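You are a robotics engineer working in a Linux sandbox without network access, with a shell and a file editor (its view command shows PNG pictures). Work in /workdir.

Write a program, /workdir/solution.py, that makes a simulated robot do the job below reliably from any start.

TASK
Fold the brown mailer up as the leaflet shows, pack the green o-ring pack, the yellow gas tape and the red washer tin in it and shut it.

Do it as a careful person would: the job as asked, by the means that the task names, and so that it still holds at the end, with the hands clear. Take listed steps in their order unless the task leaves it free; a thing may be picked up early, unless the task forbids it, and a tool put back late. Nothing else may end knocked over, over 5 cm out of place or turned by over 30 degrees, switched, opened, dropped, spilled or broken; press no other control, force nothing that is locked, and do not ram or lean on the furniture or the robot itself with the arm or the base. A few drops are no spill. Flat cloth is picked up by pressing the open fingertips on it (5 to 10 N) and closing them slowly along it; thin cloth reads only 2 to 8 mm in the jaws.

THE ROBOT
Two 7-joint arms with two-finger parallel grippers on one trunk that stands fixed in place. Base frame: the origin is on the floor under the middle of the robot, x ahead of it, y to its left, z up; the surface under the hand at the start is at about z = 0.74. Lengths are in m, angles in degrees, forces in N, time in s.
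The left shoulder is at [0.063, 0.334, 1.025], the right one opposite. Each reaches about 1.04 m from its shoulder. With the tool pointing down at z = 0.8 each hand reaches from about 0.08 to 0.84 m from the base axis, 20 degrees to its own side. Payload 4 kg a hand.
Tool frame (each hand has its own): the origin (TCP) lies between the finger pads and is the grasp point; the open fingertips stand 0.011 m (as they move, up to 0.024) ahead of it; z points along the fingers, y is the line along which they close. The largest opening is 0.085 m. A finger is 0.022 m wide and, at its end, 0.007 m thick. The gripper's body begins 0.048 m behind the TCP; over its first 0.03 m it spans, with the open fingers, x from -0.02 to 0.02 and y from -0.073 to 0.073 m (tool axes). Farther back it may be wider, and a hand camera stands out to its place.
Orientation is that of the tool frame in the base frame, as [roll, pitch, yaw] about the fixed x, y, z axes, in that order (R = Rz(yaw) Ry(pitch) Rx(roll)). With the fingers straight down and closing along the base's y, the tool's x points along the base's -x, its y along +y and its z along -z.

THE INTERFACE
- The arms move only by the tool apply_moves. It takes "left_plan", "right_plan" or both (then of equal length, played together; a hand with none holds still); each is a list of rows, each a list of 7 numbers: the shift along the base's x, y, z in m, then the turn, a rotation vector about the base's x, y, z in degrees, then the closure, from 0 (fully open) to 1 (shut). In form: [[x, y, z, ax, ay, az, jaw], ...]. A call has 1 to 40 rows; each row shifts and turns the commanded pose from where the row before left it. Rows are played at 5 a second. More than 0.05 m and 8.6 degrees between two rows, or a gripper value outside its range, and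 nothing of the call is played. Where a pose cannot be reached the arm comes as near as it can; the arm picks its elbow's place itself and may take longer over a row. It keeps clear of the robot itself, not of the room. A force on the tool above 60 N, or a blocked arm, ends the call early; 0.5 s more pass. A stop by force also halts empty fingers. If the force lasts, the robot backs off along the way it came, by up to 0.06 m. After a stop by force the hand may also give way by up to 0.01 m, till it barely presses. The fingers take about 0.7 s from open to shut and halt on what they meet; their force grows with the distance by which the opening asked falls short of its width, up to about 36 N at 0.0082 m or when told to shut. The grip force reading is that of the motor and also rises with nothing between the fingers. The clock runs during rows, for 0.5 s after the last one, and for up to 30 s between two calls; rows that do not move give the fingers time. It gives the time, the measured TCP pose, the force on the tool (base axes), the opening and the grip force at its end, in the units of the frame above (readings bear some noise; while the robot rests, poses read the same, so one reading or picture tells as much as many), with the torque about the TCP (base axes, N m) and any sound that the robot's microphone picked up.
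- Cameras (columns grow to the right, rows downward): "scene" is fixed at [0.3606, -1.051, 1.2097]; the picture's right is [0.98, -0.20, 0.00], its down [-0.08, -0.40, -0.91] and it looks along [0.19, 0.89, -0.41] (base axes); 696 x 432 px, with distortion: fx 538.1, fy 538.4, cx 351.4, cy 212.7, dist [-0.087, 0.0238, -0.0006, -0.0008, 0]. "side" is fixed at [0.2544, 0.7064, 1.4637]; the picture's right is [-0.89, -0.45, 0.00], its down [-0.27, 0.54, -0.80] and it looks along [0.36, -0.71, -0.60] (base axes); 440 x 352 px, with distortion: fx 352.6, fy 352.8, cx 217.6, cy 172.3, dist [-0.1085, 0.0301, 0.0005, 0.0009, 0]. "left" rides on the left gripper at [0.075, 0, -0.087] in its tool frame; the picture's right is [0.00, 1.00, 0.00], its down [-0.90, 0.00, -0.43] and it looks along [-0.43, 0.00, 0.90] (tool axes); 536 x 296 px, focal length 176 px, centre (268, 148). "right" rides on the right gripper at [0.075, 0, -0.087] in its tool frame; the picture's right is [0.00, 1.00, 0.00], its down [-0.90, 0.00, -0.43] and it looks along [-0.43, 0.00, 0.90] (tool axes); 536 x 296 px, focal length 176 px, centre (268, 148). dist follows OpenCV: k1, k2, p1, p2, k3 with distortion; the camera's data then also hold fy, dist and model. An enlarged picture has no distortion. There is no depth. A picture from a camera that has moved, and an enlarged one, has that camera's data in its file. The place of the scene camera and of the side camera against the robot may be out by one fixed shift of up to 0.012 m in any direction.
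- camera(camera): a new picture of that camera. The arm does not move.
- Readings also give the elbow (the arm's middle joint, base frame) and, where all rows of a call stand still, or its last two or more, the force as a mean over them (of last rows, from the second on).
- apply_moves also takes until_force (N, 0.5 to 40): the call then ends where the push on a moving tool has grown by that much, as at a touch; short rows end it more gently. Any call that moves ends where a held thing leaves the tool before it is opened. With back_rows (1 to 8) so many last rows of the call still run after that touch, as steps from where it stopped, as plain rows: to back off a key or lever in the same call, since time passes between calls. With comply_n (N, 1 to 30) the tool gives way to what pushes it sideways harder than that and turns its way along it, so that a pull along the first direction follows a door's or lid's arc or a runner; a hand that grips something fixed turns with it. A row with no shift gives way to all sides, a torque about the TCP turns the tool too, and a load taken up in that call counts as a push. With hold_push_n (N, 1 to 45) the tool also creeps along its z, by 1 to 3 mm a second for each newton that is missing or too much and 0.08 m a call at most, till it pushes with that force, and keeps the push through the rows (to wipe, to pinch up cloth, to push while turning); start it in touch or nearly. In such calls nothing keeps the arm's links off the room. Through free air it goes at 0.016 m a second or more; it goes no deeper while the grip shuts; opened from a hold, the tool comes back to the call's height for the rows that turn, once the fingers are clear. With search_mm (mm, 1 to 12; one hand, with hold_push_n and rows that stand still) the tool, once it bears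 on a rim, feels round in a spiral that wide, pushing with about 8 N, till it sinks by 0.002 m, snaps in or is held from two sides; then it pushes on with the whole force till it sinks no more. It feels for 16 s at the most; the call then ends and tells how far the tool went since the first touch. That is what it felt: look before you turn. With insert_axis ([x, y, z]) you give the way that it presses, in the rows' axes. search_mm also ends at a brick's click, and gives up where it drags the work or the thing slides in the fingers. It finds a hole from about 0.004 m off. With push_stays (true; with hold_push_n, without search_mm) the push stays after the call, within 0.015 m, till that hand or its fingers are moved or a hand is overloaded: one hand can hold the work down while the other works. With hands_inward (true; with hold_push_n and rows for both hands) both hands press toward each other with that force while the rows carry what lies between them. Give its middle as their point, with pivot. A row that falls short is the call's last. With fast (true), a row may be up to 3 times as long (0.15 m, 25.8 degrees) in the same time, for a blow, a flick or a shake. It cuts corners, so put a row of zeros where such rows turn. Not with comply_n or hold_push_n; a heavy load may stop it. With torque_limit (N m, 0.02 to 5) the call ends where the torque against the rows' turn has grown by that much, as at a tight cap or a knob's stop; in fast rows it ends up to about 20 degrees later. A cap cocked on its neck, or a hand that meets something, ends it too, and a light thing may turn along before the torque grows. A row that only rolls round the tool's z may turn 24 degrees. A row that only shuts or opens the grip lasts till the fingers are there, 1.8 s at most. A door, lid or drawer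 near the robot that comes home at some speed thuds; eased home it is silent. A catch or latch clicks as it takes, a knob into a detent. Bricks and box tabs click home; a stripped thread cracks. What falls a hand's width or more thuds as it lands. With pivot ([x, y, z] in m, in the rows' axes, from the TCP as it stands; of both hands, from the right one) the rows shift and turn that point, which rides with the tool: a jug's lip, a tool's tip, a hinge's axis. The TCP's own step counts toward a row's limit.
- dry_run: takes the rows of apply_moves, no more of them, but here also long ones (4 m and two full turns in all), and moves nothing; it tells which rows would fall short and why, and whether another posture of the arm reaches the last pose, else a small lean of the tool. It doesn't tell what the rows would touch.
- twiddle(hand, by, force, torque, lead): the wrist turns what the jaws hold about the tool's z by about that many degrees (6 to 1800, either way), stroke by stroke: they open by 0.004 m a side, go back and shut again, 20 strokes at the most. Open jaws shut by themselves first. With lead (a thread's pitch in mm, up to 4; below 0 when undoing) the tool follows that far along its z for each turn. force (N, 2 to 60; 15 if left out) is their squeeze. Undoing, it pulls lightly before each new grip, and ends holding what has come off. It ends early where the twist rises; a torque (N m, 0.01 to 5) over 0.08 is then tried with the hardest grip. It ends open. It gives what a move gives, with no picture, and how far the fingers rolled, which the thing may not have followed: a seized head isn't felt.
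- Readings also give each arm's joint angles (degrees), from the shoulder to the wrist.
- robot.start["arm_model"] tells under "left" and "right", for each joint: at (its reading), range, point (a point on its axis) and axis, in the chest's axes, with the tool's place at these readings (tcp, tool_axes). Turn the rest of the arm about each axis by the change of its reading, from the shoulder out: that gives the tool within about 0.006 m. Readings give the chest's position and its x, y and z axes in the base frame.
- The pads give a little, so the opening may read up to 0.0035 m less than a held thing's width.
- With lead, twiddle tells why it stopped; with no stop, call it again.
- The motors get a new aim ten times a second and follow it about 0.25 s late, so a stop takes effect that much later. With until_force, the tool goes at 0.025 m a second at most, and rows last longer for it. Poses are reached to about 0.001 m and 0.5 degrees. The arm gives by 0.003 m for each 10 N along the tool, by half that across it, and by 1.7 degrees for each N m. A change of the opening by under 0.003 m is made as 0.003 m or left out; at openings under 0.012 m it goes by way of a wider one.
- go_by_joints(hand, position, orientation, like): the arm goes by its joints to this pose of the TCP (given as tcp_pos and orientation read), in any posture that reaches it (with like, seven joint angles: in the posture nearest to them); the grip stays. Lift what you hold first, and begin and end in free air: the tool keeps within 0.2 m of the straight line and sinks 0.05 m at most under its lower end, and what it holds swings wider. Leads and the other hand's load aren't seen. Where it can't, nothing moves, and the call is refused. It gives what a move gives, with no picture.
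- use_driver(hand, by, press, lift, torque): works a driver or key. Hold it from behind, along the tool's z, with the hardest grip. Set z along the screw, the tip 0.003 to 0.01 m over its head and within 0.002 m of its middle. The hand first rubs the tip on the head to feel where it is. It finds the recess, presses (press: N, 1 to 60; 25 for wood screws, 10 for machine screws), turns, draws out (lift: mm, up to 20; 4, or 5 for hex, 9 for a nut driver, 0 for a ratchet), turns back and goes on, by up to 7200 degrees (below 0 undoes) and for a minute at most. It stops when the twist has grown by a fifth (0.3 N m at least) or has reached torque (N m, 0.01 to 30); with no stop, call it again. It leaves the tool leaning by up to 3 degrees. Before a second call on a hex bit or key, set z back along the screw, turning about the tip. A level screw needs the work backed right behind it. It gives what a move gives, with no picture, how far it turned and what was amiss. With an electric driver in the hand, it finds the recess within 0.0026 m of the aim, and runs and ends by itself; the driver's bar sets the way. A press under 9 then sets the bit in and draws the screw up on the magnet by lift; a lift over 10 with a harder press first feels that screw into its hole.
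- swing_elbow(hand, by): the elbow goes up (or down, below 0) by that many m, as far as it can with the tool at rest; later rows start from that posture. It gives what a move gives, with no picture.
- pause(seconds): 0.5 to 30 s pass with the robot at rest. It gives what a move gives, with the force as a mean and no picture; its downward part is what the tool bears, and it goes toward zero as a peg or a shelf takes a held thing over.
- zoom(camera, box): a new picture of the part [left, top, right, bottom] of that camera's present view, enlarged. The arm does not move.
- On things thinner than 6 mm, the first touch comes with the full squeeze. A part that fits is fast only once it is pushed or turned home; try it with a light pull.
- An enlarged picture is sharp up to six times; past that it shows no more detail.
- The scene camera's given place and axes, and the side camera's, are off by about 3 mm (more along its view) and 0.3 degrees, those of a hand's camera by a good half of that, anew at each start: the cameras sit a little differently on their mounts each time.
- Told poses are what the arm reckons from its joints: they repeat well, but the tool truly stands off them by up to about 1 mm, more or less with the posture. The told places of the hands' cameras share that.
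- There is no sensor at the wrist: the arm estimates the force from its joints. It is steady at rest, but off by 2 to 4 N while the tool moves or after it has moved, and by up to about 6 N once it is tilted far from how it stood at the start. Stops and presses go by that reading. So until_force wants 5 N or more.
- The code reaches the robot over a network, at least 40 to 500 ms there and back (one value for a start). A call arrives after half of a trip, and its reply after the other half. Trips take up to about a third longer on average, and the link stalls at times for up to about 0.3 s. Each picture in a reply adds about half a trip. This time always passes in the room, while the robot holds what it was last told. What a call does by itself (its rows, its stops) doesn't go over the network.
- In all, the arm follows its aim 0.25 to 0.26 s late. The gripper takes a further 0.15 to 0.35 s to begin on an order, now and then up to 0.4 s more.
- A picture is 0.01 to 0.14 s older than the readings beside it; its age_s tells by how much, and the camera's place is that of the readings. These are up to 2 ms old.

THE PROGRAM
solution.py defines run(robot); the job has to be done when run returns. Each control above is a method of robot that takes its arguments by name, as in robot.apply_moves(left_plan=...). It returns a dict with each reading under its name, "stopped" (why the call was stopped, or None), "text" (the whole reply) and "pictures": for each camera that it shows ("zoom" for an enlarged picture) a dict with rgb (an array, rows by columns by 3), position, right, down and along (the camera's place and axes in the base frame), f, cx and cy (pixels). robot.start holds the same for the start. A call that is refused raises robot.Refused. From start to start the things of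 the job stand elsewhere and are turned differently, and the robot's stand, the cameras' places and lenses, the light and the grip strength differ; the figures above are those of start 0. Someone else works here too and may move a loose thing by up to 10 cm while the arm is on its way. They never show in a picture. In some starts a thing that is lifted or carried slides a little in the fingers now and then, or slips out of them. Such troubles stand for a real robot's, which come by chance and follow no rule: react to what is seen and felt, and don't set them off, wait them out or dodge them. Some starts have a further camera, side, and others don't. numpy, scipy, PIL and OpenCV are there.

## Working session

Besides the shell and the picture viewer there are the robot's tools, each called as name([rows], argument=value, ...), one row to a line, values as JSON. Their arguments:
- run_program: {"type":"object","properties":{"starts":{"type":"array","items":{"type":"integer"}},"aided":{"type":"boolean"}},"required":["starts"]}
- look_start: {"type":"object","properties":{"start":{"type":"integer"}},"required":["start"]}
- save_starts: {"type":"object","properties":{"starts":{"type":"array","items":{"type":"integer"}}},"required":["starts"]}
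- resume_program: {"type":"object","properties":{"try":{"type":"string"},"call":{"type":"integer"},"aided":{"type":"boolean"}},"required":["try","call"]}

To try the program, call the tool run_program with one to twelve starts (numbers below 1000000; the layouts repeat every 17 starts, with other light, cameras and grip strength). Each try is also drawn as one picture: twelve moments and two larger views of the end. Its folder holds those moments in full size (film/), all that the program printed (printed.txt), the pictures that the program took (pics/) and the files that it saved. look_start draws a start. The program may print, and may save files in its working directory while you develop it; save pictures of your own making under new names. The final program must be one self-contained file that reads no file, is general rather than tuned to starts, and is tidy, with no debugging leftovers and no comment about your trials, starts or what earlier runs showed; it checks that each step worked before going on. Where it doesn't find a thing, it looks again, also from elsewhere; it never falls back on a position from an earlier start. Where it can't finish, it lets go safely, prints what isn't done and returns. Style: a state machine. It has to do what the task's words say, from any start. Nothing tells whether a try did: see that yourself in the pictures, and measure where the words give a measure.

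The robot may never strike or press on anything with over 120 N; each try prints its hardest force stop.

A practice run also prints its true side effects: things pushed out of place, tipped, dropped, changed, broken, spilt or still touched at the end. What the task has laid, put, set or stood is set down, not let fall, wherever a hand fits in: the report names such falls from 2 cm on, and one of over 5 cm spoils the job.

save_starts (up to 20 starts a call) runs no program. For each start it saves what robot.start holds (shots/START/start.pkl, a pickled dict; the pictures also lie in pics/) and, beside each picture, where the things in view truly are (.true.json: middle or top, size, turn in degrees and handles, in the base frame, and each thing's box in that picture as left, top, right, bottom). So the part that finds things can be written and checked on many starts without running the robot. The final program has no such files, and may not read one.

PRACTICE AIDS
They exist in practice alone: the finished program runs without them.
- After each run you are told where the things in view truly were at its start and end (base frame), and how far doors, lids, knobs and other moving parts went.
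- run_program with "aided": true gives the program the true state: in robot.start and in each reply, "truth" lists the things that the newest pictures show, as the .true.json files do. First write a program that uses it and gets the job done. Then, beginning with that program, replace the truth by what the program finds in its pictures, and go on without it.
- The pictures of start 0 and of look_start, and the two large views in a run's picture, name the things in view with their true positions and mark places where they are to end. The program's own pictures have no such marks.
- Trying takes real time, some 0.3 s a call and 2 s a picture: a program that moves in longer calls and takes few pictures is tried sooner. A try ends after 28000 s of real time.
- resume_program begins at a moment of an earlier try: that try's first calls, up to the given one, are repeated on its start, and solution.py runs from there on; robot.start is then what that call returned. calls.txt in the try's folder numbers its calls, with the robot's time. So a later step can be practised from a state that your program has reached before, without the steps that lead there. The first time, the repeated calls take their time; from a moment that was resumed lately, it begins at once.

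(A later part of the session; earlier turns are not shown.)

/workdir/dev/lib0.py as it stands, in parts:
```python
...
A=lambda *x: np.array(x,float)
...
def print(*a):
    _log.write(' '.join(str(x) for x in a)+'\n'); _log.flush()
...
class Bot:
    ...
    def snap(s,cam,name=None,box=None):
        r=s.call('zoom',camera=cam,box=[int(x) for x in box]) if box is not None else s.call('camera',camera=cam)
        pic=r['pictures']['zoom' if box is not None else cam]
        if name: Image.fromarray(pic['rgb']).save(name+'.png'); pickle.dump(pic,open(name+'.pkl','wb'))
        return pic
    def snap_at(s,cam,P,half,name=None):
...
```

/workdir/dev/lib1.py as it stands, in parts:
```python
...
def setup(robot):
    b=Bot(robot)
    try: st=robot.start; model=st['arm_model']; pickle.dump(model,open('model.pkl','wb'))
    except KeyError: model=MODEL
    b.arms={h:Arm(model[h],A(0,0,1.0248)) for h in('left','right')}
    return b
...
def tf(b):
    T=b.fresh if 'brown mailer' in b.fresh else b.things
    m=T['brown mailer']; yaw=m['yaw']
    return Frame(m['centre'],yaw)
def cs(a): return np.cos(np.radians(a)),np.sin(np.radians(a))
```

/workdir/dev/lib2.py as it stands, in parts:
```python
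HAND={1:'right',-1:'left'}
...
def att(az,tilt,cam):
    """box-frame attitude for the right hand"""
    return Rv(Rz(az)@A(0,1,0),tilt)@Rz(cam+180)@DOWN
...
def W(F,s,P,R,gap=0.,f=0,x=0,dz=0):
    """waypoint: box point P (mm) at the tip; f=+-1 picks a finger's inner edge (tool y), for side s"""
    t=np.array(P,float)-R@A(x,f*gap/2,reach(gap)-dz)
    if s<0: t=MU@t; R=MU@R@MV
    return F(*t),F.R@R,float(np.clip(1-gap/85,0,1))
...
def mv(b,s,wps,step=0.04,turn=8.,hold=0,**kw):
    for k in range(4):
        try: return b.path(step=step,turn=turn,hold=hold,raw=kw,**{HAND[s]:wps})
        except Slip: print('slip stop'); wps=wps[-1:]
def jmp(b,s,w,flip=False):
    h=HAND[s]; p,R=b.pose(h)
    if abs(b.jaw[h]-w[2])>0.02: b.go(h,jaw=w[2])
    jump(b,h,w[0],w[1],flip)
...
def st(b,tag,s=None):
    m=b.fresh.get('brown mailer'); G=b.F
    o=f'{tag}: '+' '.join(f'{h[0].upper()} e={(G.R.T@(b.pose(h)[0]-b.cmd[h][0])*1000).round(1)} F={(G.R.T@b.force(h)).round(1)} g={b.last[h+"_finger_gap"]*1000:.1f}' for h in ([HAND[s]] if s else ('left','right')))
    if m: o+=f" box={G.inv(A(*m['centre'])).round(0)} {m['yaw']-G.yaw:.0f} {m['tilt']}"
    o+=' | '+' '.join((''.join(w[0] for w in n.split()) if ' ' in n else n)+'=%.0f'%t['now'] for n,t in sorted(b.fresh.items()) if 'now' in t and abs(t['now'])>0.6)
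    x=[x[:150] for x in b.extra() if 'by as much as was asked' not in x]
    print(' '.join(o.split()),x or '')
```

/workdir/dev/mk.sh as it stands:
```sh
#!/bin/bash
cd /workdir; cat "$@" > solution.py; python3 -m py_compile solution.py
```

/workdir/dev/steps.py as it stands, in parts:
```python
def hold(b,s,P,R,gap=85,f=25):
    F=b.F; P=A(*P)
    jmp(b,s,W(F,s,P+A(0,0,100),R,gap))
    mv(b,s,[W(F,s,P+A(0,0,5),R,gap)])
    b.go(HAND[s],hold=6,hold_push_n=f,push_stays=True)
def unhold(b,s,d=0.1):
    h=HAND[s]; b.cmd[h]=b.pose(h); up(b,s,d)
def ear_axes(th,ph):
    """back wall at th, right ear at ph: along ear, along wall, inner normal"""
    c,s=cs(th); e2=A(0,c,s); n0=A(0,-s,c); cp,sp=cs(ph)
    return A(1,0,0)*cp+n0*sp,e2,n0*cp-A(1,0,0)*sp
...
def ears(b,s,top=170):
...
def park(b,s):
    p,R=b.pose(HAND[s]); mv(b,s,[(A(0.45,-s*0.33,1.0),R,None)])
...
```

```bash
cd /workdir; ls; ls dev; cat dev/m.sh; cat dev/p.sh; cat dev/lib0.py dev/kin.py
```

```text
__pycache__
dev
pics
runs
shots
solution.py
start0
e1.py
e2.py
e3.py
kin.py
lib0.py
lib1.py
lib2.py
m.sh
mk.sh
off.py
ortho.py
p.sh
steps.py
v.py
#!/bin/bash
cd /workdir; dev/mk.sh dev/lib0.py dev/kin.py dev/lib1.py dev/lib2.py dev/steps.py dev/e3.py
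#!/bin/bash
d=$(ls -d /workdir/runs/* | tail -1); cat $d/log.txt | cut -c1-${1:-260}
import numpy as np, cv2, pickle, json
from PIL import Image
from scipy.spatial.transform import Rotation as Rot

def Rz(a): return Rot.from_euler('z',a,degrees=True).as_matrix()
def Ry(a): return Rot.from_euler('y',a,degrees=True).as_matrix()
def Rx(a): return Rot.from_euler('x',a,degrees=True).as_matrix()
def Rv(ax,a): ax=np.array(ax,float); return Rot.from_rotvec(ax/np.linalg.norm(ax)*a,degrees=True).as_matrix()
DOWN=np.diag([-1.,1,-1])
A=lambda *x: np.array(x,float)
np.set_printoptions(precision=4,suppress=True,linewidth=200)

_log=open('log.txt','w')
def print(*a):
    _log.write(' '.join(str(x) for x in a)+'\n'); _log.flush()
class Halt(Exception): pass
class Slip(Halt): pass
def run(robot):
    try: main(robot)
    except Halt: print('HALT')
class Bot:
    def __init__(s,robot):
        s.r=robot; s.last=robot.start; s.n=0
        s.jaw={h:float(np.clip(1-s.last[h+'_finger_gap']/0.085,0,1)) for h in('left','right')}
        for h in s.jaw:
            if s.jaw[h]>0.97: s.jaw[h]=1.
        s.cmd={h:s.pose(h) for h in s.jaw}
        s.cams=dict(robot.start.get('pictures',{})); s.things={}; s.absorb(s.last)
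    def pose(s,h):
        return np.array(s.last[h+'_tcp_pos']),Rot.from_euler('xyz',s.last[h+'_orientation'],degrees=True).as_matrix()
    def force(s,h): return np.array(s.last.get(h+'_mean force',s.last[h+'_ft_force']))
    def absorb(s,r):
        if 'left_tcp_pos' in r: s.last=r
        if 'truth' in r:
            s.fresh={t['name'].replace('brown mailer ',''):t for t in r['truth']}
            s.things.update(s.fresh)
        return r
    def call(s,name,**k):
        s.n+=1
        return s.absorb(getattr(s.r,name)(**k))
    def angles(s,tag=''):
        m=s.fresh.get('brown mailer',{})
        print(f'{s.last["t"]} {tag}',m.get('centre'),m.get('yaw'),m.get('tilt'),' '.join((''.join(w[0] for w in n.split()) if ' ' in n else n)+'=%.0f'%t['now'] for n,t in sorted(s.fresh.items()) if 'now' in t))
    def extra(s):
        return [l for l in s.last['text'].split('\n') if not l.startswith(('left_','right_','chest','t:','left joints','right joints'))]
    def show(s,tag='',hands=('left','right')):
        print(f'{s.last["t"]} {tag}',*[f'{h[0].upper()} tip={s.tip(h).round(1)} e={((s.pose(h)[0]-s.cmd[h][0])*1000).round(1)} F={(s.F.R.T@s.force(h)).round(1)} g={s.last[h+"_finger_gap"]}' for h in hands],[x[:130] for x in s.extra() if 'by as much as was asked' not in x] or '')
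    def tip(s,h):
        p,R=s.pose(h); return s.F.inv(p+R[:,2]*0.024)
    def path(s,step=0.03,turn=7.,hold=0,raw=None,**hands):
        """hands: left=[(p,R,jaw),...] same number of waypoints"""
        kw=raw or {}
        n=len(next(iter(hands.values())))
        rows={h:[] for h in hands}; cur={h:(*s.cmd[h],s.jaw[h]) for h in hands}; marks=[]
        for i in range(n):
            tg={}
            for h in hands:
                w=tuple(hands[h][i])+(None,)*3
                tg[h]=tuple(c if x is None else x for x,c in zip(w,cur[h]))
            d={h:(np.array(tg[h][0])-cur[h][0],Rot.from_matrix(tg[h][1]@cur[h][1].T).as_rotvec(degrees=True)) for h in hands}
            k=max(1,*[int(np.ceil(max(np.linalg.norm(a)/step,np.linalg.norm(b)/turn)-1e-6)) for a,b in d.values()])
            for h in hands:
                for j in range(k):
                    rows[h].append([*(d[h][0]/k),*(d[h][1]/k),float(cur[h][2]+(tg[h][2]-cur[h][2])*(j+1)/k)])
                cur[h]=(np.array(tg[h][0],float),tg[h][1],tg[h][2])
        for h in hands: rows[h]+=[[0,0,0,0,0,0,float(cur[h][2])]]*hold
        N=len(rows[h])
        for i in range(0,N,40):
            r=s.call('apply_moves',**{h+'_plan':[[float(x) for x in q] for q in rows[h][i:i+40]] for h in hands},**kw)
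            short='out of reach' in r['text']
            if r['stopped'] or short: break
        for h in hands:
            s.jaw[h]=cur[h][2]
            s.cmd[h]=s.pose(h) if (r['stopped'] or short or 'hold_push_n' in kw or 'comply_n' in kw) else cur[h][:2]
        if r['stopped'] and 'left the tool' in r['stopped']: raise Slip
        if short or (r['stopped'] and 'by as much as was asked' not in r['stopped']): s.show('STOP',list(hands)); print(s.extra()); s.snap('scene','fail'); raise Halt
        return r
    def go(s,h,p=None,R=None,jaw=None,step=0.04,turn=8.,hold=0,**kw):
        return s.path(step=step,turn=turn,hold=hold,raw=kw,**{h:[(p,R,jaw)]})
    def snap(s,cam,name=None,box=None):
        r=s.call('zoom',camera=cam,box=[int(x) for x in box]) if box is not None else s.call('camera',camera=cam)
        pic=r['pictures']['zoom' if box is not None else cam]
        if name: Image.fromarray(pic['rgb']).save(name+'.png'); pickle.dump(pic,open(name+'.pkl','wb'))
        return pic
    def snap_at(s,cam,P,half,name=None):
        if cam in('left','right'):
            p,R=s.pose(cam); c=dict(position=p+R@A(.075,0,-.087),right=R@A(0,1,0),down=R@A(-.902,0,-.431),along=R@A(-.431,0,.902),f=175.8,cx=268,cy=148,rgb=np.zeros((296,536)))
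        else:
            if cam not in s.cams: s.cams[cam]=s.snap(cam)
            c=s.cams[cam]
        d=np.array(P)-c['position']; z=d@c['along']
        x,y=c['cx']+c['f']*(d@c['right'])/z,c['cy']+c['f']*(d@c['down'])/z; w=half*c['f']/z
        H,W=c['rgb'].shape[:2]
        return s.snap(cam,name,[max(0,x-w),max(0,y-w*H/W),min(W,x+w),min(H,y+w*H/W)])

class Arm:
    def __init__(s,model,chest):
        s.q0=np.array(model['at']); s.rng=np.array(model['range']); s.pt=np.array(model['point'])+chest
        ax=np.array(model['axis']); s.ax=ax/np.linalg.norm(ax,axis=1)[:,None]
        s.tcp=np.array(model['tcp'])+chest; u,_,vt=np.linalg.svd(np.array(model['tool_axes']).T); s.R0=u@vt
        s.K=np.array([[[0,-a[2],a[1]],[a[2],0,-a[0]],[-a[1],a[0],0]] for a in s.ax]); s.K2=s.K@s.K
        s.side=np.sign(s.pt[0,1])
    def fk(s,q):
        d=np.radians(np.array(q)-s.q0); R=np.eye(3); t=np.zeros(3); P=np.zeros((7,3)); W=np.zeros((7,3))
        for i in range(7):
            P[i]=R@s.pt[i]+t; W[i]=R@s.ax[i]
            Ri=np.eye(3)+np.sin(d[i])*s.K[i]+(1-np.cos(d[i]))*s.K2[i]
            t=t+R@(s.pt[i]-Ri@s.pt[i]); R=R@Ri
        return R@s.tcp+t,R@s.R0,P,W
    def ik(s,p,R,q,n=60,up=1.):
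        q=np.array(q,float); lo,hi=s.rng[:,0]+2,s.rng[:,1]-2
        for k in range(n):
            t,Rt,P,W=s.fk(q)
            e=np.r_[p-t,0.3*Rot.from_matrix(R@Rt.T).as_rotvec()]
            J=np.r_[np.cross(W,t-P).T,0.3*W.T]
            Jp=J.T@np.linalg.inv(J@J.T+1e-4*np.eye(6))
            g=np.r_[np.cross(W[:3],P[3]-P[:3])[:,2],np.zeros(4)]*up
            g+=(np.exp(-(q-lo)/8)-np.exp(-(hi-q)/8))*0.6
            dq=np.degrees(Jp@e+(g-Jp@(J@g))*(0.5 if k<n-8 else 0))
            q=np.clip(q+dq*min(1,15/max(np.abs(dq).max(),1e-9)),lo,hi)
        return q,np.linalg.norm(e),P
    def best(s,p,R,flip=False):
        w=p-0.31*R[:,2]-s.pt[1]; out=[]
        for q7 in(-100,0,100):
          for q5,q6 in (((110,-60),(-110,-60)) if flip else ((0,70),(0,-40))):
            q,e,P=s.ik(p,R,[-np.degrees(np.arctan2(w[1],w[0]))*-s.ax[0,2],30,0,90,q5,q6,q7])
            m=np.minimum(q-s.rng[:,0],s.rng[:,1]-q).min()
            out.append((e*1000-P[3,2]*2-min(m,30)*0.02+((q[5]<0)!=flip)*2,q,e,P[3],m))
        return min(out,key=lambda o:o[0])[1:]

def tool(z,x):
    z=np.array(z,float); z/=np.linalg.norm(z); x=np.array(x,float); x-=z*(x@z); x/=np.linalg.norm(x)
    return np.c_[x,np.cross(z,x),z]
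def lean(az,tilt,cam):
    """wrist leans by tilt toward azimuth az; camera on azimuth cam (before leaning)"""
    return Rv(Rz(az)@A(0,1,0),tilt)@Rz(cam+180)@DOWN
```

```bash
cd /workdir; cat dev/lib1.py dev/lib2.py dev/steps.py dev/e3.py; cat dev/off.py; cat dev/v.py
```

```text
TIP=0.024
def setup(robot):
    b=Bot(robot)
    try: st=robot.start; model=st['arm_model']; pickle.dump(model,open('model.pkl','wb'))
    except KeyError: model=MODEL
    b.arms={h:Arm(model[h],A(0,0,1.0248)) for h in('left','right')}
    return b
def jump(b,h,p,R,flip=False):
    q,e,elb,m=b.arms[h].best(p,R,flip)
    r=b.call('go_by_joints',hand=h,position=[float(x) for x in p],orientation=[float(x) for x in Rot.from_matrix(R).as_euler('xyz',degrees=True)],like=[float(x) for x in q])
    b.cmd[h]=b.pose(h)
    if np.abs(q-b.last[h+'_joint angles']).max()>15 or b.extra(): print('jump',h,q.round(0),b.last[h+'_joint angles'],b.extra())
def at(P,R,y=0,x=0,tip=TIP): return np.array(P)-R@A(x,y,tip)
class Frame:
    def __init__(s,c,yaw): s.c=A(c[0],c[1],0.74); s.yaw=yaw; s.R=Rz(yaw)
    def __call__(s,u,v,w): return s.c+s.R@A(u,v,w)/1000
    def inv(s,P): return s.R.T@(P-s.c)*1000
def true_frame(b):
    m=b.things['brown mailer']; a=b.things['left front ear']['pivot']; c=b.things['right front ear']['pivot']
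    return Frame(m['centre'],m['yaw'])
MODEL={'left': {'at': [19.8, 24.09, -21.58, 73.95, 8.67, 83.56, 139.44], 'range': [[-175.0, 175.0], [-126.0, 126.0], [-175.0, 175.0], [2.0, 145.0], [-175.0, 175.0], [-117.0, 117.0], [-175.0, 175.0]], 'point': [[0.06, 0.33, -0.1284], [0.0618, 0.3351, 0.0], [0.1448, 0.312, 0.1921], [0.2216, 0.278, 0.3851], [0.3747, 0.1383, 0.3626], [0.4545, 0.0696, 0.3507], [0.4543, 0.0695, 0.1832]], 'axis': [[0.0, 0.0, -1.0], [0.3388, 0.9409, 0.0], [0.3841, -0.1383, 0.9129], [0.6309, 0.7612, -0.1501], [0.754, -0.6471, -0.1125], [0.6512, 0.7589, -0.0003], [-0.0005, 0.0001, -1.0]], 'slides': [False, False, False, False, False, False, False], 'tcp': [0.4542, 0.0695, 0.0412], 'tool_axes': [[-1.0, 0.0012, 0.0005], [0.0012, 1.0, 0.0001], [-0.0005, 0.0001, -1.0]]}, 'right': {'at': [-49.36, 32.79, -87.23, 87.35, 32.73, 90.69, 143.07], 'range': [[-175.0, 175.0], [-126.0, 126.0], [-175.0, 175.0], [2.0, 145.0], [-175.0, 175.0], [-117.0, 117.0], [-175.0, 175.0]], 'point': [[0.06, -0.33, -0.1284], [0.0559, -0.3335, 0.0], [0.1253, -0.4241, 0.1769], [0.1962, -0.5063, 0.3572], [0.3597, -0.377, 0.3633], [0.4443, -0.3133, 0.3646], [0.4443, -0.313, 0.1972]], 'axis': [[0.0, 0.0, 1.0], [0.7588, 0.6513, 0.0], [-0.3527, 0.4109, -0.8407], [-0.5102, 0.6687, 0.5409], [-0.7999, -0.6, -0.0128], [-0.6001, 0.8, 0.0003], [-0.0004, -0.0006, 1.0]], 'slides': [False, False, False, False, False, False, False], 'tcp': [0.4443, -0.3129, 0.0551], 'tool_axes': [[-1.0, 0.0009, -0.0004], [0.0009, 1.0, 0.0006], [0.0004, 0.0006, -1.0]]}}
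def tf(b):
    T=b.fresh if 'brown mailer' in b.fresh else b.things
    m=T['brown mailer']; yaw=m['yaw']
    return Frame(m['centre'],yaw)
def cs(a): return np.cos(np.radians(a)),np.sin(np.radians(a))

HAND={1:'right',-1:'left'}
def reach(gap): return 24-(56.75-np.sqrt(57**2-(gap/2-5.3)**2))
def att(az,tilt,cam):
    """box-frame attitude for the right hand"""
    return Rv(Rz(az)@A(0,1,0),tilt)@Rz(cam+180)@DOWN
MU=np.diag([-1.,1,1]); MV=np.diag([1.,-1,1])
def flipv(R): return MV@R@MV
def W(F,s,P,R,gap=0.,f=0,x=0,dz=0):
    """waypoint: box point P (mm) at the tip; f=+-1 picks a finger's inner edge (tool y), for side s"""
    t=np.array(P,float)-R@A(x,f*gap/2,reach(gap)-dz)
    if s<0: t=MU@t; R=MU@R@MV
    return F(*t),F.R@R,float(np.clip(1-gap/85,0,1))
def slerp(R0,R1,t): return Rot.from_rotvec(Rot.from_matrix(R1@R0.T).as_rotvec()*t).as_matrix()@R0
def mv(b,s,wps,step=0.04,turn=8.,hold=0,**kw):
    for k in range(4):
        try: return b.path(step=step,turn=turn,hold=hold,raw=kw,**{HAND[s]:wps})
        except Slip: print('slip stop'); wps=wps[-1:]
def jmp(b,s,w,flip=False):
    h=HAND[s]; p,R=b.pose(h)
    if abs(b.jaw[h]-w[2])>0.02: b.go(h,jaw=w[2])
    jump(b,h,w[0],w[1],flip)
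def up(b,s,d=0.1):
    p,R=b.pose(HAND[s]); mv(b,s,[(p+A(0,0,d),R,None)])
def check(b,s,wps,tag=''):
    arm=b.arms[HAND[s]]; q=arm.best(*wps[0][:2])[0]; worst=0; mm=np.full(7,999.)
    for w in wps:
        q,e,P=arm.ik(w[0],w[1],q,n=25); worst=max(worst,e); mm=np.minimum(mm,np.minimum(q-arm.rng[:,0],arm.rng[:,1]-q))
    return f'{tag} err {worst*1000:.1f} margins {mm.round(0)}'
def st(b,tag,s=None):
    m=b.fresh.get('brown mailer'); G=b.F
    o=f'{tag}: '+' '.join(f'{h[0].upper()} e={(G.R.T@(b.pose(h)[0]-b.cmd[h][0])*1000).round(1)} F={(G.R.T@b.force(h)).round(1)} g={b.last[h+"_finger_gap"]*1000:.1f}' for h in ([HAND[s]] if s else ('left','right')))
    if m: o+=f" box={G.inv(A(*m['centre'])).round(0)} {m['yaw']-G.yaw:.0f} {m['tilt']}"
    o+=' | '+' '.join((''.join(w[0] for w in n.split()) if ' ' in n else n)+'=%.0f'%t['now'] for n,t in sorted(b.fresh.items()) if 'now' in t and abs(t['now'])>0.6)
    x=[x[:150] for x in b.extra() if 'by as much as was asked' not in x]
    print(' '.join(o.split()),x or '')

def hold(b,s,P,R,gap=85,f=25):
    F=b.F; P=A(*P)
    jmp(b,s,W(F,s,P+A(0,0,100),R,gap))
    mv(b,s,[W(F,s,P+A(0,0,5),R,gap)])
    b.go(HAND[s],hold=6,hold_push_n=f,push_stays=True)
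def unhold(b,s,d=0.1):
    h=HAND[s]; b.cmd[h]=b.pose(h); up(b,s,d)
def ear_axes(th,ph):
    """back wall at th, right ear at ph: along ear, along wall, inner normal"""
    c,s=cs(th); e2=A(0,c,s); n0=A(0,-s,c); cp,sp=cs(ph)
    return A(1,0,0)*cp+n0*sp,e2,n0*cp-A(1,0,0)*sp
def ear_pose(th,ph,beta,a,r,off=0.):
    e1,e2,n=ear_axes(th,ph); cb,sb=cs(beta)
    return A(95,59,1.4)+a*e1+r*e2+off*n,tool(-(cb*e1+sb*e2),-sb*e1+cb*e2)
def mirror(F,s,e):
    def w(P,R,*a,**k):
        P=np.array(P,float)
        if e<0:
            P=MV@P; R=flipv(R)
            if 'f' in k: k['f']=-k['f']
        return W(F,s,P,R,*a,**k)
    return w
def padlift(b,s,w,hinge,edge,v,top,cam=90,lean1=25):
    R=att(0,5,cam); fo=1 if R[0,1]>0 else -1; L=edge-hinge-5
    q=lambda P,R=R:w(P,R,85,f=fo)
    jmp(b,s,q((edge+6,v,80)))
    mv(b,s,[q((edge+6,v,6))],hold=1)
    mv(b,s,[q((edge+6,v,-3))],step=0.002,until_force=5)
    z0=(b.pose(HAND[s])[0][2]-q((0,0,0))[0][2])*1000-0.2
    mv(b,s,[q((edge+6,v,z0)),q((edge-5,v,z0))],step=0.003,hold=1); st(b,f'preload {z0:.1f}',s)
    wps=[q((hinge+L*cs(a)[0],v,z0+L*cs(a)[1]),att(0,5+max(0,a-8)*(lean1-5)/(top-8),cam)) for a in np.r_[np.arange(2,12,2.),np.arange(13,top+1,4.)]]
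    mv(b,s,wps,hold=1); st(b,'lifted',s)
    return q
def raise_ears(b,s):
    F=b.F=tf(b)
    hold(b,-s,(20,0,2.8),att(0,0,90))
    for e in(1,-1):
        F=b.F=tf(b); w=mirror(F,s,e)
        q=padlift(b,s,w,95,150,88,77,cam=90*e)
        mv(b,s,[q((125,88,62),att(0,25,90*e)),q((170,88,70),att(0,25,90*e)),q((180,88,100),att(0,25,90*e))]); st(b,'free',s)
    unhold(b,-s); st(b,'unhold')
def wall(b,s,e,top=165,beta=22,ph0=37,a=28,r=34):
    F=b.F=tf(b); w=mirror(F,s,e)
    ph=lambda th:np.interp(th,[0,60,90,125,140,150,160,170],[ph0,18,5,-8,-18,-36,-55,-70])
    P,R=ear_pose(0,ph0,beta,a,r); e1=ear_axes(0,ph0)[0]
    jmp(b,s,w(P+e1*45+A(60,0,120),R,22),flip=True)
    mv(b,s,[w(P+e1*40,R,22),w(P,R,22)],step=0.02,hold=1); st(b,'around',s)
    mv(b,s,[w(P,R,0)],hold=5); st(b,'pinched',s)
    arc=lambda t0,t1:[w(*ear_pose(th,ph(th),beta,a,r),0.) for th in np.linspace(t0,t1,int(abs(t1-t0)/5)+2)[1:]]
    t0=0
    for t1 in (140,150,155,160,top):
        mv(b,s,arc(t0,t1),hold=2); st(b,str(t1),s); t0=t1
        if b.force(HAND[s])[2]>20: break
    mv(b,s,arc(t0,92),hold=2); st(b,'92',s)
    P,R=ear_pose(92,ph(92),beta,a,r)
    mv(b,s,[w(P,R,22)],hold=4); mv(b,s,[w(P-R[:,2]*60,R,22),w(P+A(130,0,120),R,22)],hold=1); b.snap_at('side',F(0,e*30,50),0.25,f's{e+1}'); st(b,'free',s)
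def ears(b,s,top=170):
    F=b.F=tf(b)
    hold(b,-s,(12,-5,2.8),att(0,0,270),f=20)
    for e in(-1,1):
        F=b.F=tf(b)
        th=b.things['back wall' if e>0 else 'front wall']['now']
        def q(ph,a=38,off=0,r=13):
            e1,e2,n=ear_axes(th,ph); c,sn=cs(ph); t=1.4+11*abs(c)+4.5*abs(sn)+off
            P=A(95,59,1.4)+a*e1+r*e2-t*n; P[1]*=e
            return W(F,s,P,att(-12*np.clip((ph-90)/60,0,1)*(e>0),50,270))
        P=A(175,e*95,20); R=att(0,50,270)
        if e<0: jmp(b,s,W(F,s,P+A(60,0,110),R))
        mv(b,s,[W(F,s,P+A(25,0,30),R),W(F,s,P,R),q(0,off=12)],hold=1); st(b,'behind',s)
        t0=0
        for t1 in(top,):
            mv(b,s,[q(t) for t in np.linspace(t0,t1,int((t1-t0)/10)+2)[1:]],step=0.01,hold=1); st(b,str(t1),s); t0=t1
        pass
        mv(b,s,[q(t) for t in np.arange(top-10,79,-10)]+[W(F,s,(135,e*20,25),R),W(F,s,(190,e*20,35),R)],step=0.02,hold=1); st(b,'free',s)
    mv(b,s,[W(F,s,(250,0,150),R)])
    unhold(b,-s,0.15); park(b,-s); st(b,'unhold')
def park(b,s):
    p,R=b.pose(HAND[s]); mv(b,s,[(A(0.45,-s*0.33,1.0),R,None)])
def side(b,s):
    F=b.F=tf(b); v=-5; cam=270
    hold(b,-s,(62,-8,2.8),att(0,0,0),gap=0,f=25); F=b.F=tf(b); st(b,'hold')
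    q=padlift(b,s,mirror(F,s,1),170.5,240,v,81,cam=cam)
    fo=1 if att(0,5,cam)[0,1]>0 else -1
    lo=lambda u,w,al,g=85:W(F,s,(u,v,w),att(0,al,cam),g,f=fo)
    mv(b,s,[lo(200,75,25),lo(255,75,35),lo(255,14,50)],hold=1); st(b,'free',s)
    wps=[lo(215,12,50),lo(196,14,50)]+[lo(98+97*cs(a)[0],1.4+97*cs(a)[1],50+20*(a-12)/92) for a in np.arange(16,105,8)]
    mv(b,s,wps[:7],step=0.015,hold=1); st(b,'half',s)
    mv(b,s,wps[7:],step=0.015,hold=1); st(b,'raised',s); b.snap_at('scene',F(s*90,0,60),0.2,'s0'); b.snap_at('side',F(s*60,0,60),0.15,'s1')
    mv(b,s,[lo(120,95,70),lo(170,70,70),lo(225,45,68)],step=0.03,hold=1); st(b,'free',s)
    mv(b,s,[lo(160,35,65),lo(125,40,62),lo(100,45,60)],step=0.015,hold=1); st(b,'two',s); b.snap_at('side',F(s*60,0,60),0.15,'s2')
    def grip(psi,wo,rho=47):
        I=A(92-rho*cs(psi)[0]-1.4*cs(psi)[1],69+rho*cs(psi)[1]+1.4*cs(psi)[0]); d=I-A(99.5,wo)
        return lo(99.5,wo,np.degrees(np.arctan2(d[1],-d[0])),np.hypot(*d))
    mv(b,s,[grip(p,45) for p in (40,30,20,10,0)],step=0.015,hold=2); st(b,'level',s); b.snap_at('side',F(s*60,0,60),0.15,'s3')
    mv(b,s,[grip(p,wo) for p,wo in ((-10,43),(-20,40),(-30,37),(-40,35),(-50,33))],step=0.015,hold=2); st(b,'down',s); b.snap_at('side',F(s*60,0,60),0.15,'s4')
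    mv(b,s,[lo(99.5,30,0,g) for g in(30,24,18)],hold=3); st(b,'18',s)
    mv(b,s,[lo(99.5,30,0,g) for g in(14,10)],hold=3); st(b,'10',s)
    mv(b,s,[W(F,s,(94,v,30),att(0,0,cam),0)],hold=5); st(b,'shut',s); b.snap_at('side',F(s*60,0,60),0.15,'s5')
    mv(b,s,[W(F,s,(94,v,30),att(0,0,cam),30)],hold=4); st(b,'open',s)
def main(robot):
    b=setup(robot); F=b.F=tf(b)
    mv(b,-1,[(F(-400,-120,300),)])
    wall(b,1,1)
    wall(b,1,-1)
    print('calls',b.n)
import builtins,sys
src=''.join(open('/workdir/dev/'+f).read() for f in('lib0.py','kin.py','lib1.py','lib2.py','steps.py')).replace("_log=open('log.txt','w')","_log=sys.stdout")
exec(src)
class B: pass
b=B(); b.arms={h:Arm(MODEL[h],A(0,0,1.0248)) for h in('left','right')}
F=Frame((0.49,0),-90)
def shape(gap):
    g=gap/2; z=reach(gap); P=[]
    for sx in(-1,1):
        for sy in(-1,1):
            P+=[(sx*11,sy*(g+7),z),(sx*13.5,sy*(g+32),z-51),(sx*9,sy*(62+7*gap/85),-64-23*gap/85)]
    P+=[(-55,y,zz) for y in(-22,22) for zz in(-56,-101)]+[(x,y,zz) for x in(60,100) for y in(-45,45) for zz in(-87,-120)]
    P+=[(45*np.cos(a),45*np.sin(a),zz) for a in np.arange(8)*np.pi/4 for zz in(-90,-150,-310)]
    return np.array(P)
def low(w):
    P=w[0]*1000+shape(85*(1-w[2]))@w[1].T; i=P[:,2].argmin(); return f'{P[i,2]-740:.1f}/{i}'
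def track(s,wps,q=None,every=1,flip=False):
    arm=b.arms[HAND[s]]; q=arm.best(*wps[0][:2],flip)[0] if q is None else q
    for i,w in enumerate(wps):
        q,e,P=arm.ik(w[0],w[1],q,n=25)
        if i%every==0: print(i,q.round(0),round(e*1000,1),'elbow',P[3].round(2),'low',low(w))
import sys,glob,os
from PIL import Image,ImageDraw
d=sorted(glob.glob('/workdir/runs/*'))[-1] if sys.argv[1]=='-' else glob.glob('/workdir/runs/'+sys.argv[1]+'*')[0]
sc=float(sys.argv[2]); fs=[f for p in sys.argv[3:] for f in sorted(glob.glob(f'{d}/{p}.png'),key=lambda f:(len(f),f))]
w,h=int(696*sc),int(434*sc); nc=min(len(fs),max(1,int(1400/w))); W=Image.new('RGB',(w*nc,h*((len(fs)+nc-1)//nc)))
for j,f in enumerate(fs):
    im=Image.open(f).convert('RGB'); im.thumbnail((w,h),Image.LANCZOS)
    im=im.point(lambda x:255*(x/255)**0.75)
    ImageDraw.Draw(im).text((3,3),os.path.basename(f),fill='yellow'); W.paste(im,((j%nc)*w,(j//nc)*h))
W.save('/tmp/v.png')
```

```bash
cd /workdir; ls runs; ls runs/026_start1 runs/026_start1/film
```

```text
002_start2
003_start1
004_start1
005_start1
006_start1
007_start1
008_start1
009_start1
010_start1
011_start1
012_start1
013_start1
014_start1
015_start1
016_start1
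017_start1
018_start1
019_start1
020_start1
021_start1
022_start1
023_start1
024_start1
025_start1
026_start1
runs/026_start1:
calls.txt
film
film.png
log.txt
model.pkl
pics
printed.txt
s0.pkl
s0.png
s2.pkl
s2.png
solution.py

runs/026_start1/film:
00_49s.png
01_56s.png
02_68s.png
03_74s.png
04_81s.png
05_95s.png
06_101s.png
07_127s.png
08_138s.png
09_150s.png
10_172s.png
11_177s.png
```

```bash
cd /workdir; ls start0/pics pics | head -40; cat runs/026_start1/log.txt | cut -c1-250; cat runs/026_start1/printed.txt | head -30; ls runs/004_start1 runs/004_start1/pics
```

```text
pics:

start0/pics:
000_left.json
000_left.png
000_right.json
000_right.png
000_scene.json
000_scene.png
000_side.json
000_side.png
around: R e=[ 0.5 -0.7 0.4] F=[ 1.8 -0.5 -0.5] g=22.4 box=[0. 0. 1.] 0 0 | rbe=38 rfe=37 
pinched: R e=[ 0.3 -0.6 0.4] F=[ 1.9 -0.7 -0.6] g=2.7 box=[0. 0. 2.] 0 0 | rbe=37 rfe=37 
140: R e=[-0.2 -0.2 1.5] F=[ 1.8 -0.7 0.7] g=3.2 box=[-0. -2. 2.] 1 0 | bw=139 fw=1 lbe=-4 rbe=-18 rfe=37 
150: R e=[-0.7 0.4 3.5] F=[0.9 0.4 6.6] g=3.6 box=[-0. -3. 3.] 1 1 | bw=146 fw=1 lbe=-18 rbe=-35 rfe=37 
155: R e=[-0.9 1.4 4.1] F=[-0.5 0.4 6.8] g=3.6 box=[-1. -4. 3.] 1 2 | bw=150 fw=2 lbe=-29 rbe=-44 rfe=37 
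160: R e=[-0.6 1.9 5. ] F=[-1.2 0.8 7.2] g=3.6 box=[-1. -5. 4.] 2 2 | bw=153 fw=2 lbe=-42 rbe=-54 rfe=37 row=1 
165: R e=[-0.7 1.8 4.4] F=[-0.9 0.9 5.8] g=3.2 box=[-0. -6. 5.] 2 2 | bw=157 fw=1 lbe=-60 rbe=-63 rfe=37 row=2 
92: R e=[0.4 0. 2.5] F=[ 1.4 -1.2 3. ] g=2.7 box=[-3. 0. 20.] 0 7 | bw=92 fw=1 lbe=-28 rbe=4 rfe=37 riw=1 row=2 rwt=4 
free: R e=[-0.1 -1.6 1.1] F=[ 1.8 -0.9 -1.4] g=22.0 box=[-2. -2. 1.] -2 0 | bw=89 fw=1 rbe=-11 rfe=37 riw=1 rwt=1 
around: R e=[ 0.5 -0.5 0.1] F=[ 1.2 -0.4 -0.5] g=22.0 box=[0. 0. 1.] 0 0 | bw=89 fw=1 rbe=-11 rfe=37 riw=1 rwt=1 
pinched: R e=[ 0.5 -0.4 0.2] F=[ 1.1 -0.3 -0.3] g=2.7 box=[0. 0. 1.] 0 0 | bw=89 rbe=-11 rfe=37 riw=1 rwt=1 
140: R e=[-0.1 0.3 1.8] F=[ 1.1 -0.1 2.7] g=3.2 box=[1. 1. 2.] -1 0 | bw=85 fw=138 lfe=-4 rbe=-11 rfe=-17 riw=1 rwt=1 
150: R e=[-0.5 0.5 3.8] F=[ 0.6 -2. 6. ] g=3.2 box=[-0. 2. 3.] -1 1 | bw=84 fw=146 lfe=-18 rbe=-11 rfe=-35 riw=1 rwt=1 
155: R e=[-0.9 0.2 4. ] F=[-0.3 -2.5 6.3] g=3.2 box=[-1. 4. 3.] -1 1 | bw=84 fw=150 lfe=-29 rbe=-11 rfe=-44 riw=1 rwt=1 
160: R e=[-0.7 0.4 4.5] F=[ 0.8 -3.3 7.8] g=3.2 box=[-0. 5. 3.] -1 1 | bw=84 fw=153 lfe=-42 rbe=-11 rfe=-54 riw=1 rwt=1 
165: R e=[-0.3 0.6 3.7] F=[-1.1 -3.6 7.5] g=3.2 box=[-0. 6. 6.] -1 2 | bw=82 fw=158 lfe=-60 rbe=-11 rfe=-64 riw=1 row=2 rwt=1 
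92: R e=[ 0.3 -0.6 2.8] F=[ 1.3 -1.4 4.5] g=2.7 box=[-3. -1. 15.] 0 6 | bw=82 fw=92 lfe=-28 rbe=-11 rfe=4 riw=1 row=2 rwt=3 
free: R e=[ 0.9 -0.5 0.4] F=[ 0.6 0.1 -1. ] g=22.0 box=[1. 3. 1.] 2 0 | bw=82 fw=90 rbe=-11 rfe=-11 riw=1 rwt=1 
calls 27
runs/004_start1:
calls.txt
film
film.png
g0.pkl
g0.png
g1.pkl
g1.png
g2.pkl
g2.png
g3.pkl
g3.png
g4.pkl
g4.png
g5.pkl
g5.png
pics
printed.txt
solution.py
z0.pkl
z0.png
z1.pkl
z1.png
z2.pkl
z2.png
z3.pkl
z3.png
z4.pkl
z4.png
z5.pkl
z5.png
z6.pkl
z6.png
z7.pkl
z7.png

runs/004_start1/pics:
000_left.json
000_left.png
000_right.json
000_right.png
000_scene.json
000_scene.png
000_side.json
000_side.png
003_zoom.json
003_zoom.png
006_zoom.json
006_zoom.png
008_zoom.json
008_zoom.png
010_zoom.json
010_zoom.png
013_zoom.json
013_zoom.png
015_zoom.json
015_zoom.png
017_zoom.json
017_zoom.png
019_zoom.json
019_zoom.png
022_zoom.json
022_zoom.png
024_zoom.json
024_zoom.png
025_zoom.json
025_zoom.png
028_zoom.json
028_zoom.png
030_zoom.json
030_zoom.png
032_zoom.json
032_zoom.png
```

View /workdir/runs/026_start1/film.png

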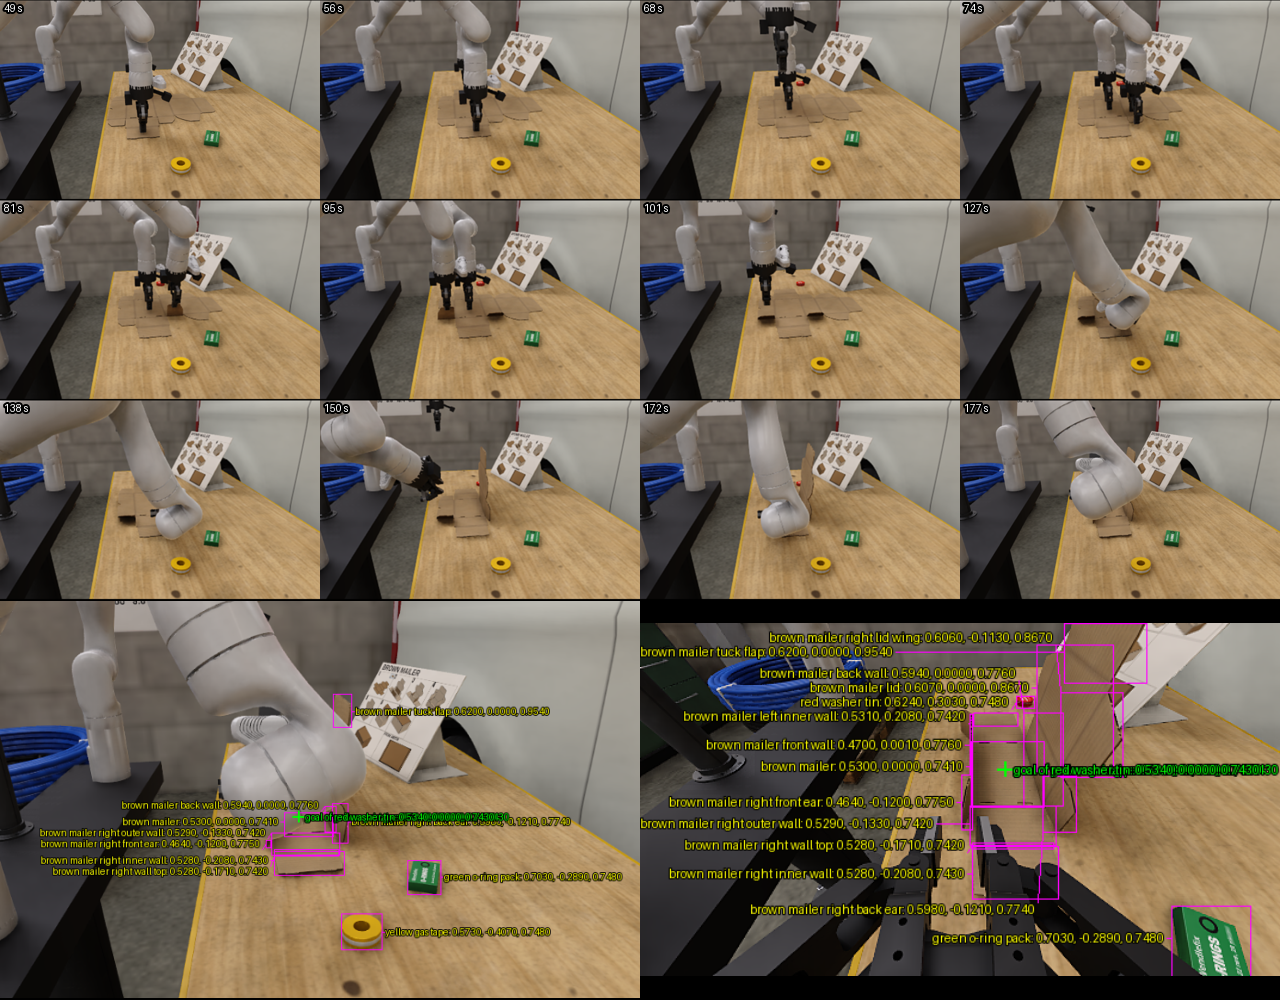

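```bash
cd /workdir; python3 - <<'E'
s=open('dev/steps.py').read()
old=s[s.index("def ears("):s.index("def park(")]
new='''def ears(b,s,top=170,ph0=-35):
    F=b.F=tf(b)
    hold(b,-s,(12,-5,2.8),att(0,0,270),f=20)
    for e in(-1,1):
        F=b.F=tf(b)
        th=b.things['back wall' if e>0 else 'front wall']['now']
        def q(ph,a=38,off=0,r=13):
            e1,e2,n=ear_axes(th,ph); c,sn=cs(ph); t=1.4+11*abs(c)+4.5*abs(sn)+off
            P=A(95,59,1.4)+a*e1+r*e2-t*n; P[1]*=e
            return W(F,s,P,att(-12*np.clip((ph-90)/60,0,1)*(e>0),50,270))
        P=A(175,e*115,20); R=att(0,50,270)
        if e<0: jmp(b,s,W(F,s,P+A(60,0,110),R))
        mv(b,s,[W(F,s,P+A(25,0,30),R),W(F,s,P,R),q(ph0,off=6)],hold=1); st(b,'behind',s)
        t0=ph0
        for t1 in(top,):
            mv(b,s,[q(t) for t in np.linspace(t0,t1,int((t1-t0)/10)+2)[1:]],step=0.01,hold=1); st(b,str(t1),s); t0=t1
        mv(b,s,[q(t) for t in np.arange(top-10,79,-10)]+[W(F,s,(135,e*20,25),R),W(F,s,(190,e*20,35),R)],step=0.02,hold=1); b.snap(HAND[-s]); st(b,'free',s)
    mv(b,s,[W(F,s,(250,0,150),R)])
    unhold(b,-s,0.2); park(b,-s); st(b,'unhold')
'''
open('dev/steps.py','w').write(s.replace(old,new))
E
cat > dev/e3.py <<'E'
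def main(robot):
    b=setup(robot); F=b.F=tf(b)
    jmp(b,1,W(F,1,(300,-50,200),att(0,30,270)))
    ears(b,1); b.snap_at('side',F(0,0,50),0.25,'s0')
    ears(b,-1); b.snap_at('side',F(0,0,50),0.25,'s1');b.snap_at('scene',F(0,0,50),0.25,'s2'); st(b,'end')
    print('calls',b.n)
E
dev/m.sh; wc -l runs/026_start1/calls.txt; tail -3 runs/026_start1/calls.txt
```

```text
70 runs/026_start1/calls.txt
68 174.8 s apply_moves
69 176.8 s apply_moves
70 177.0 s zoom
```

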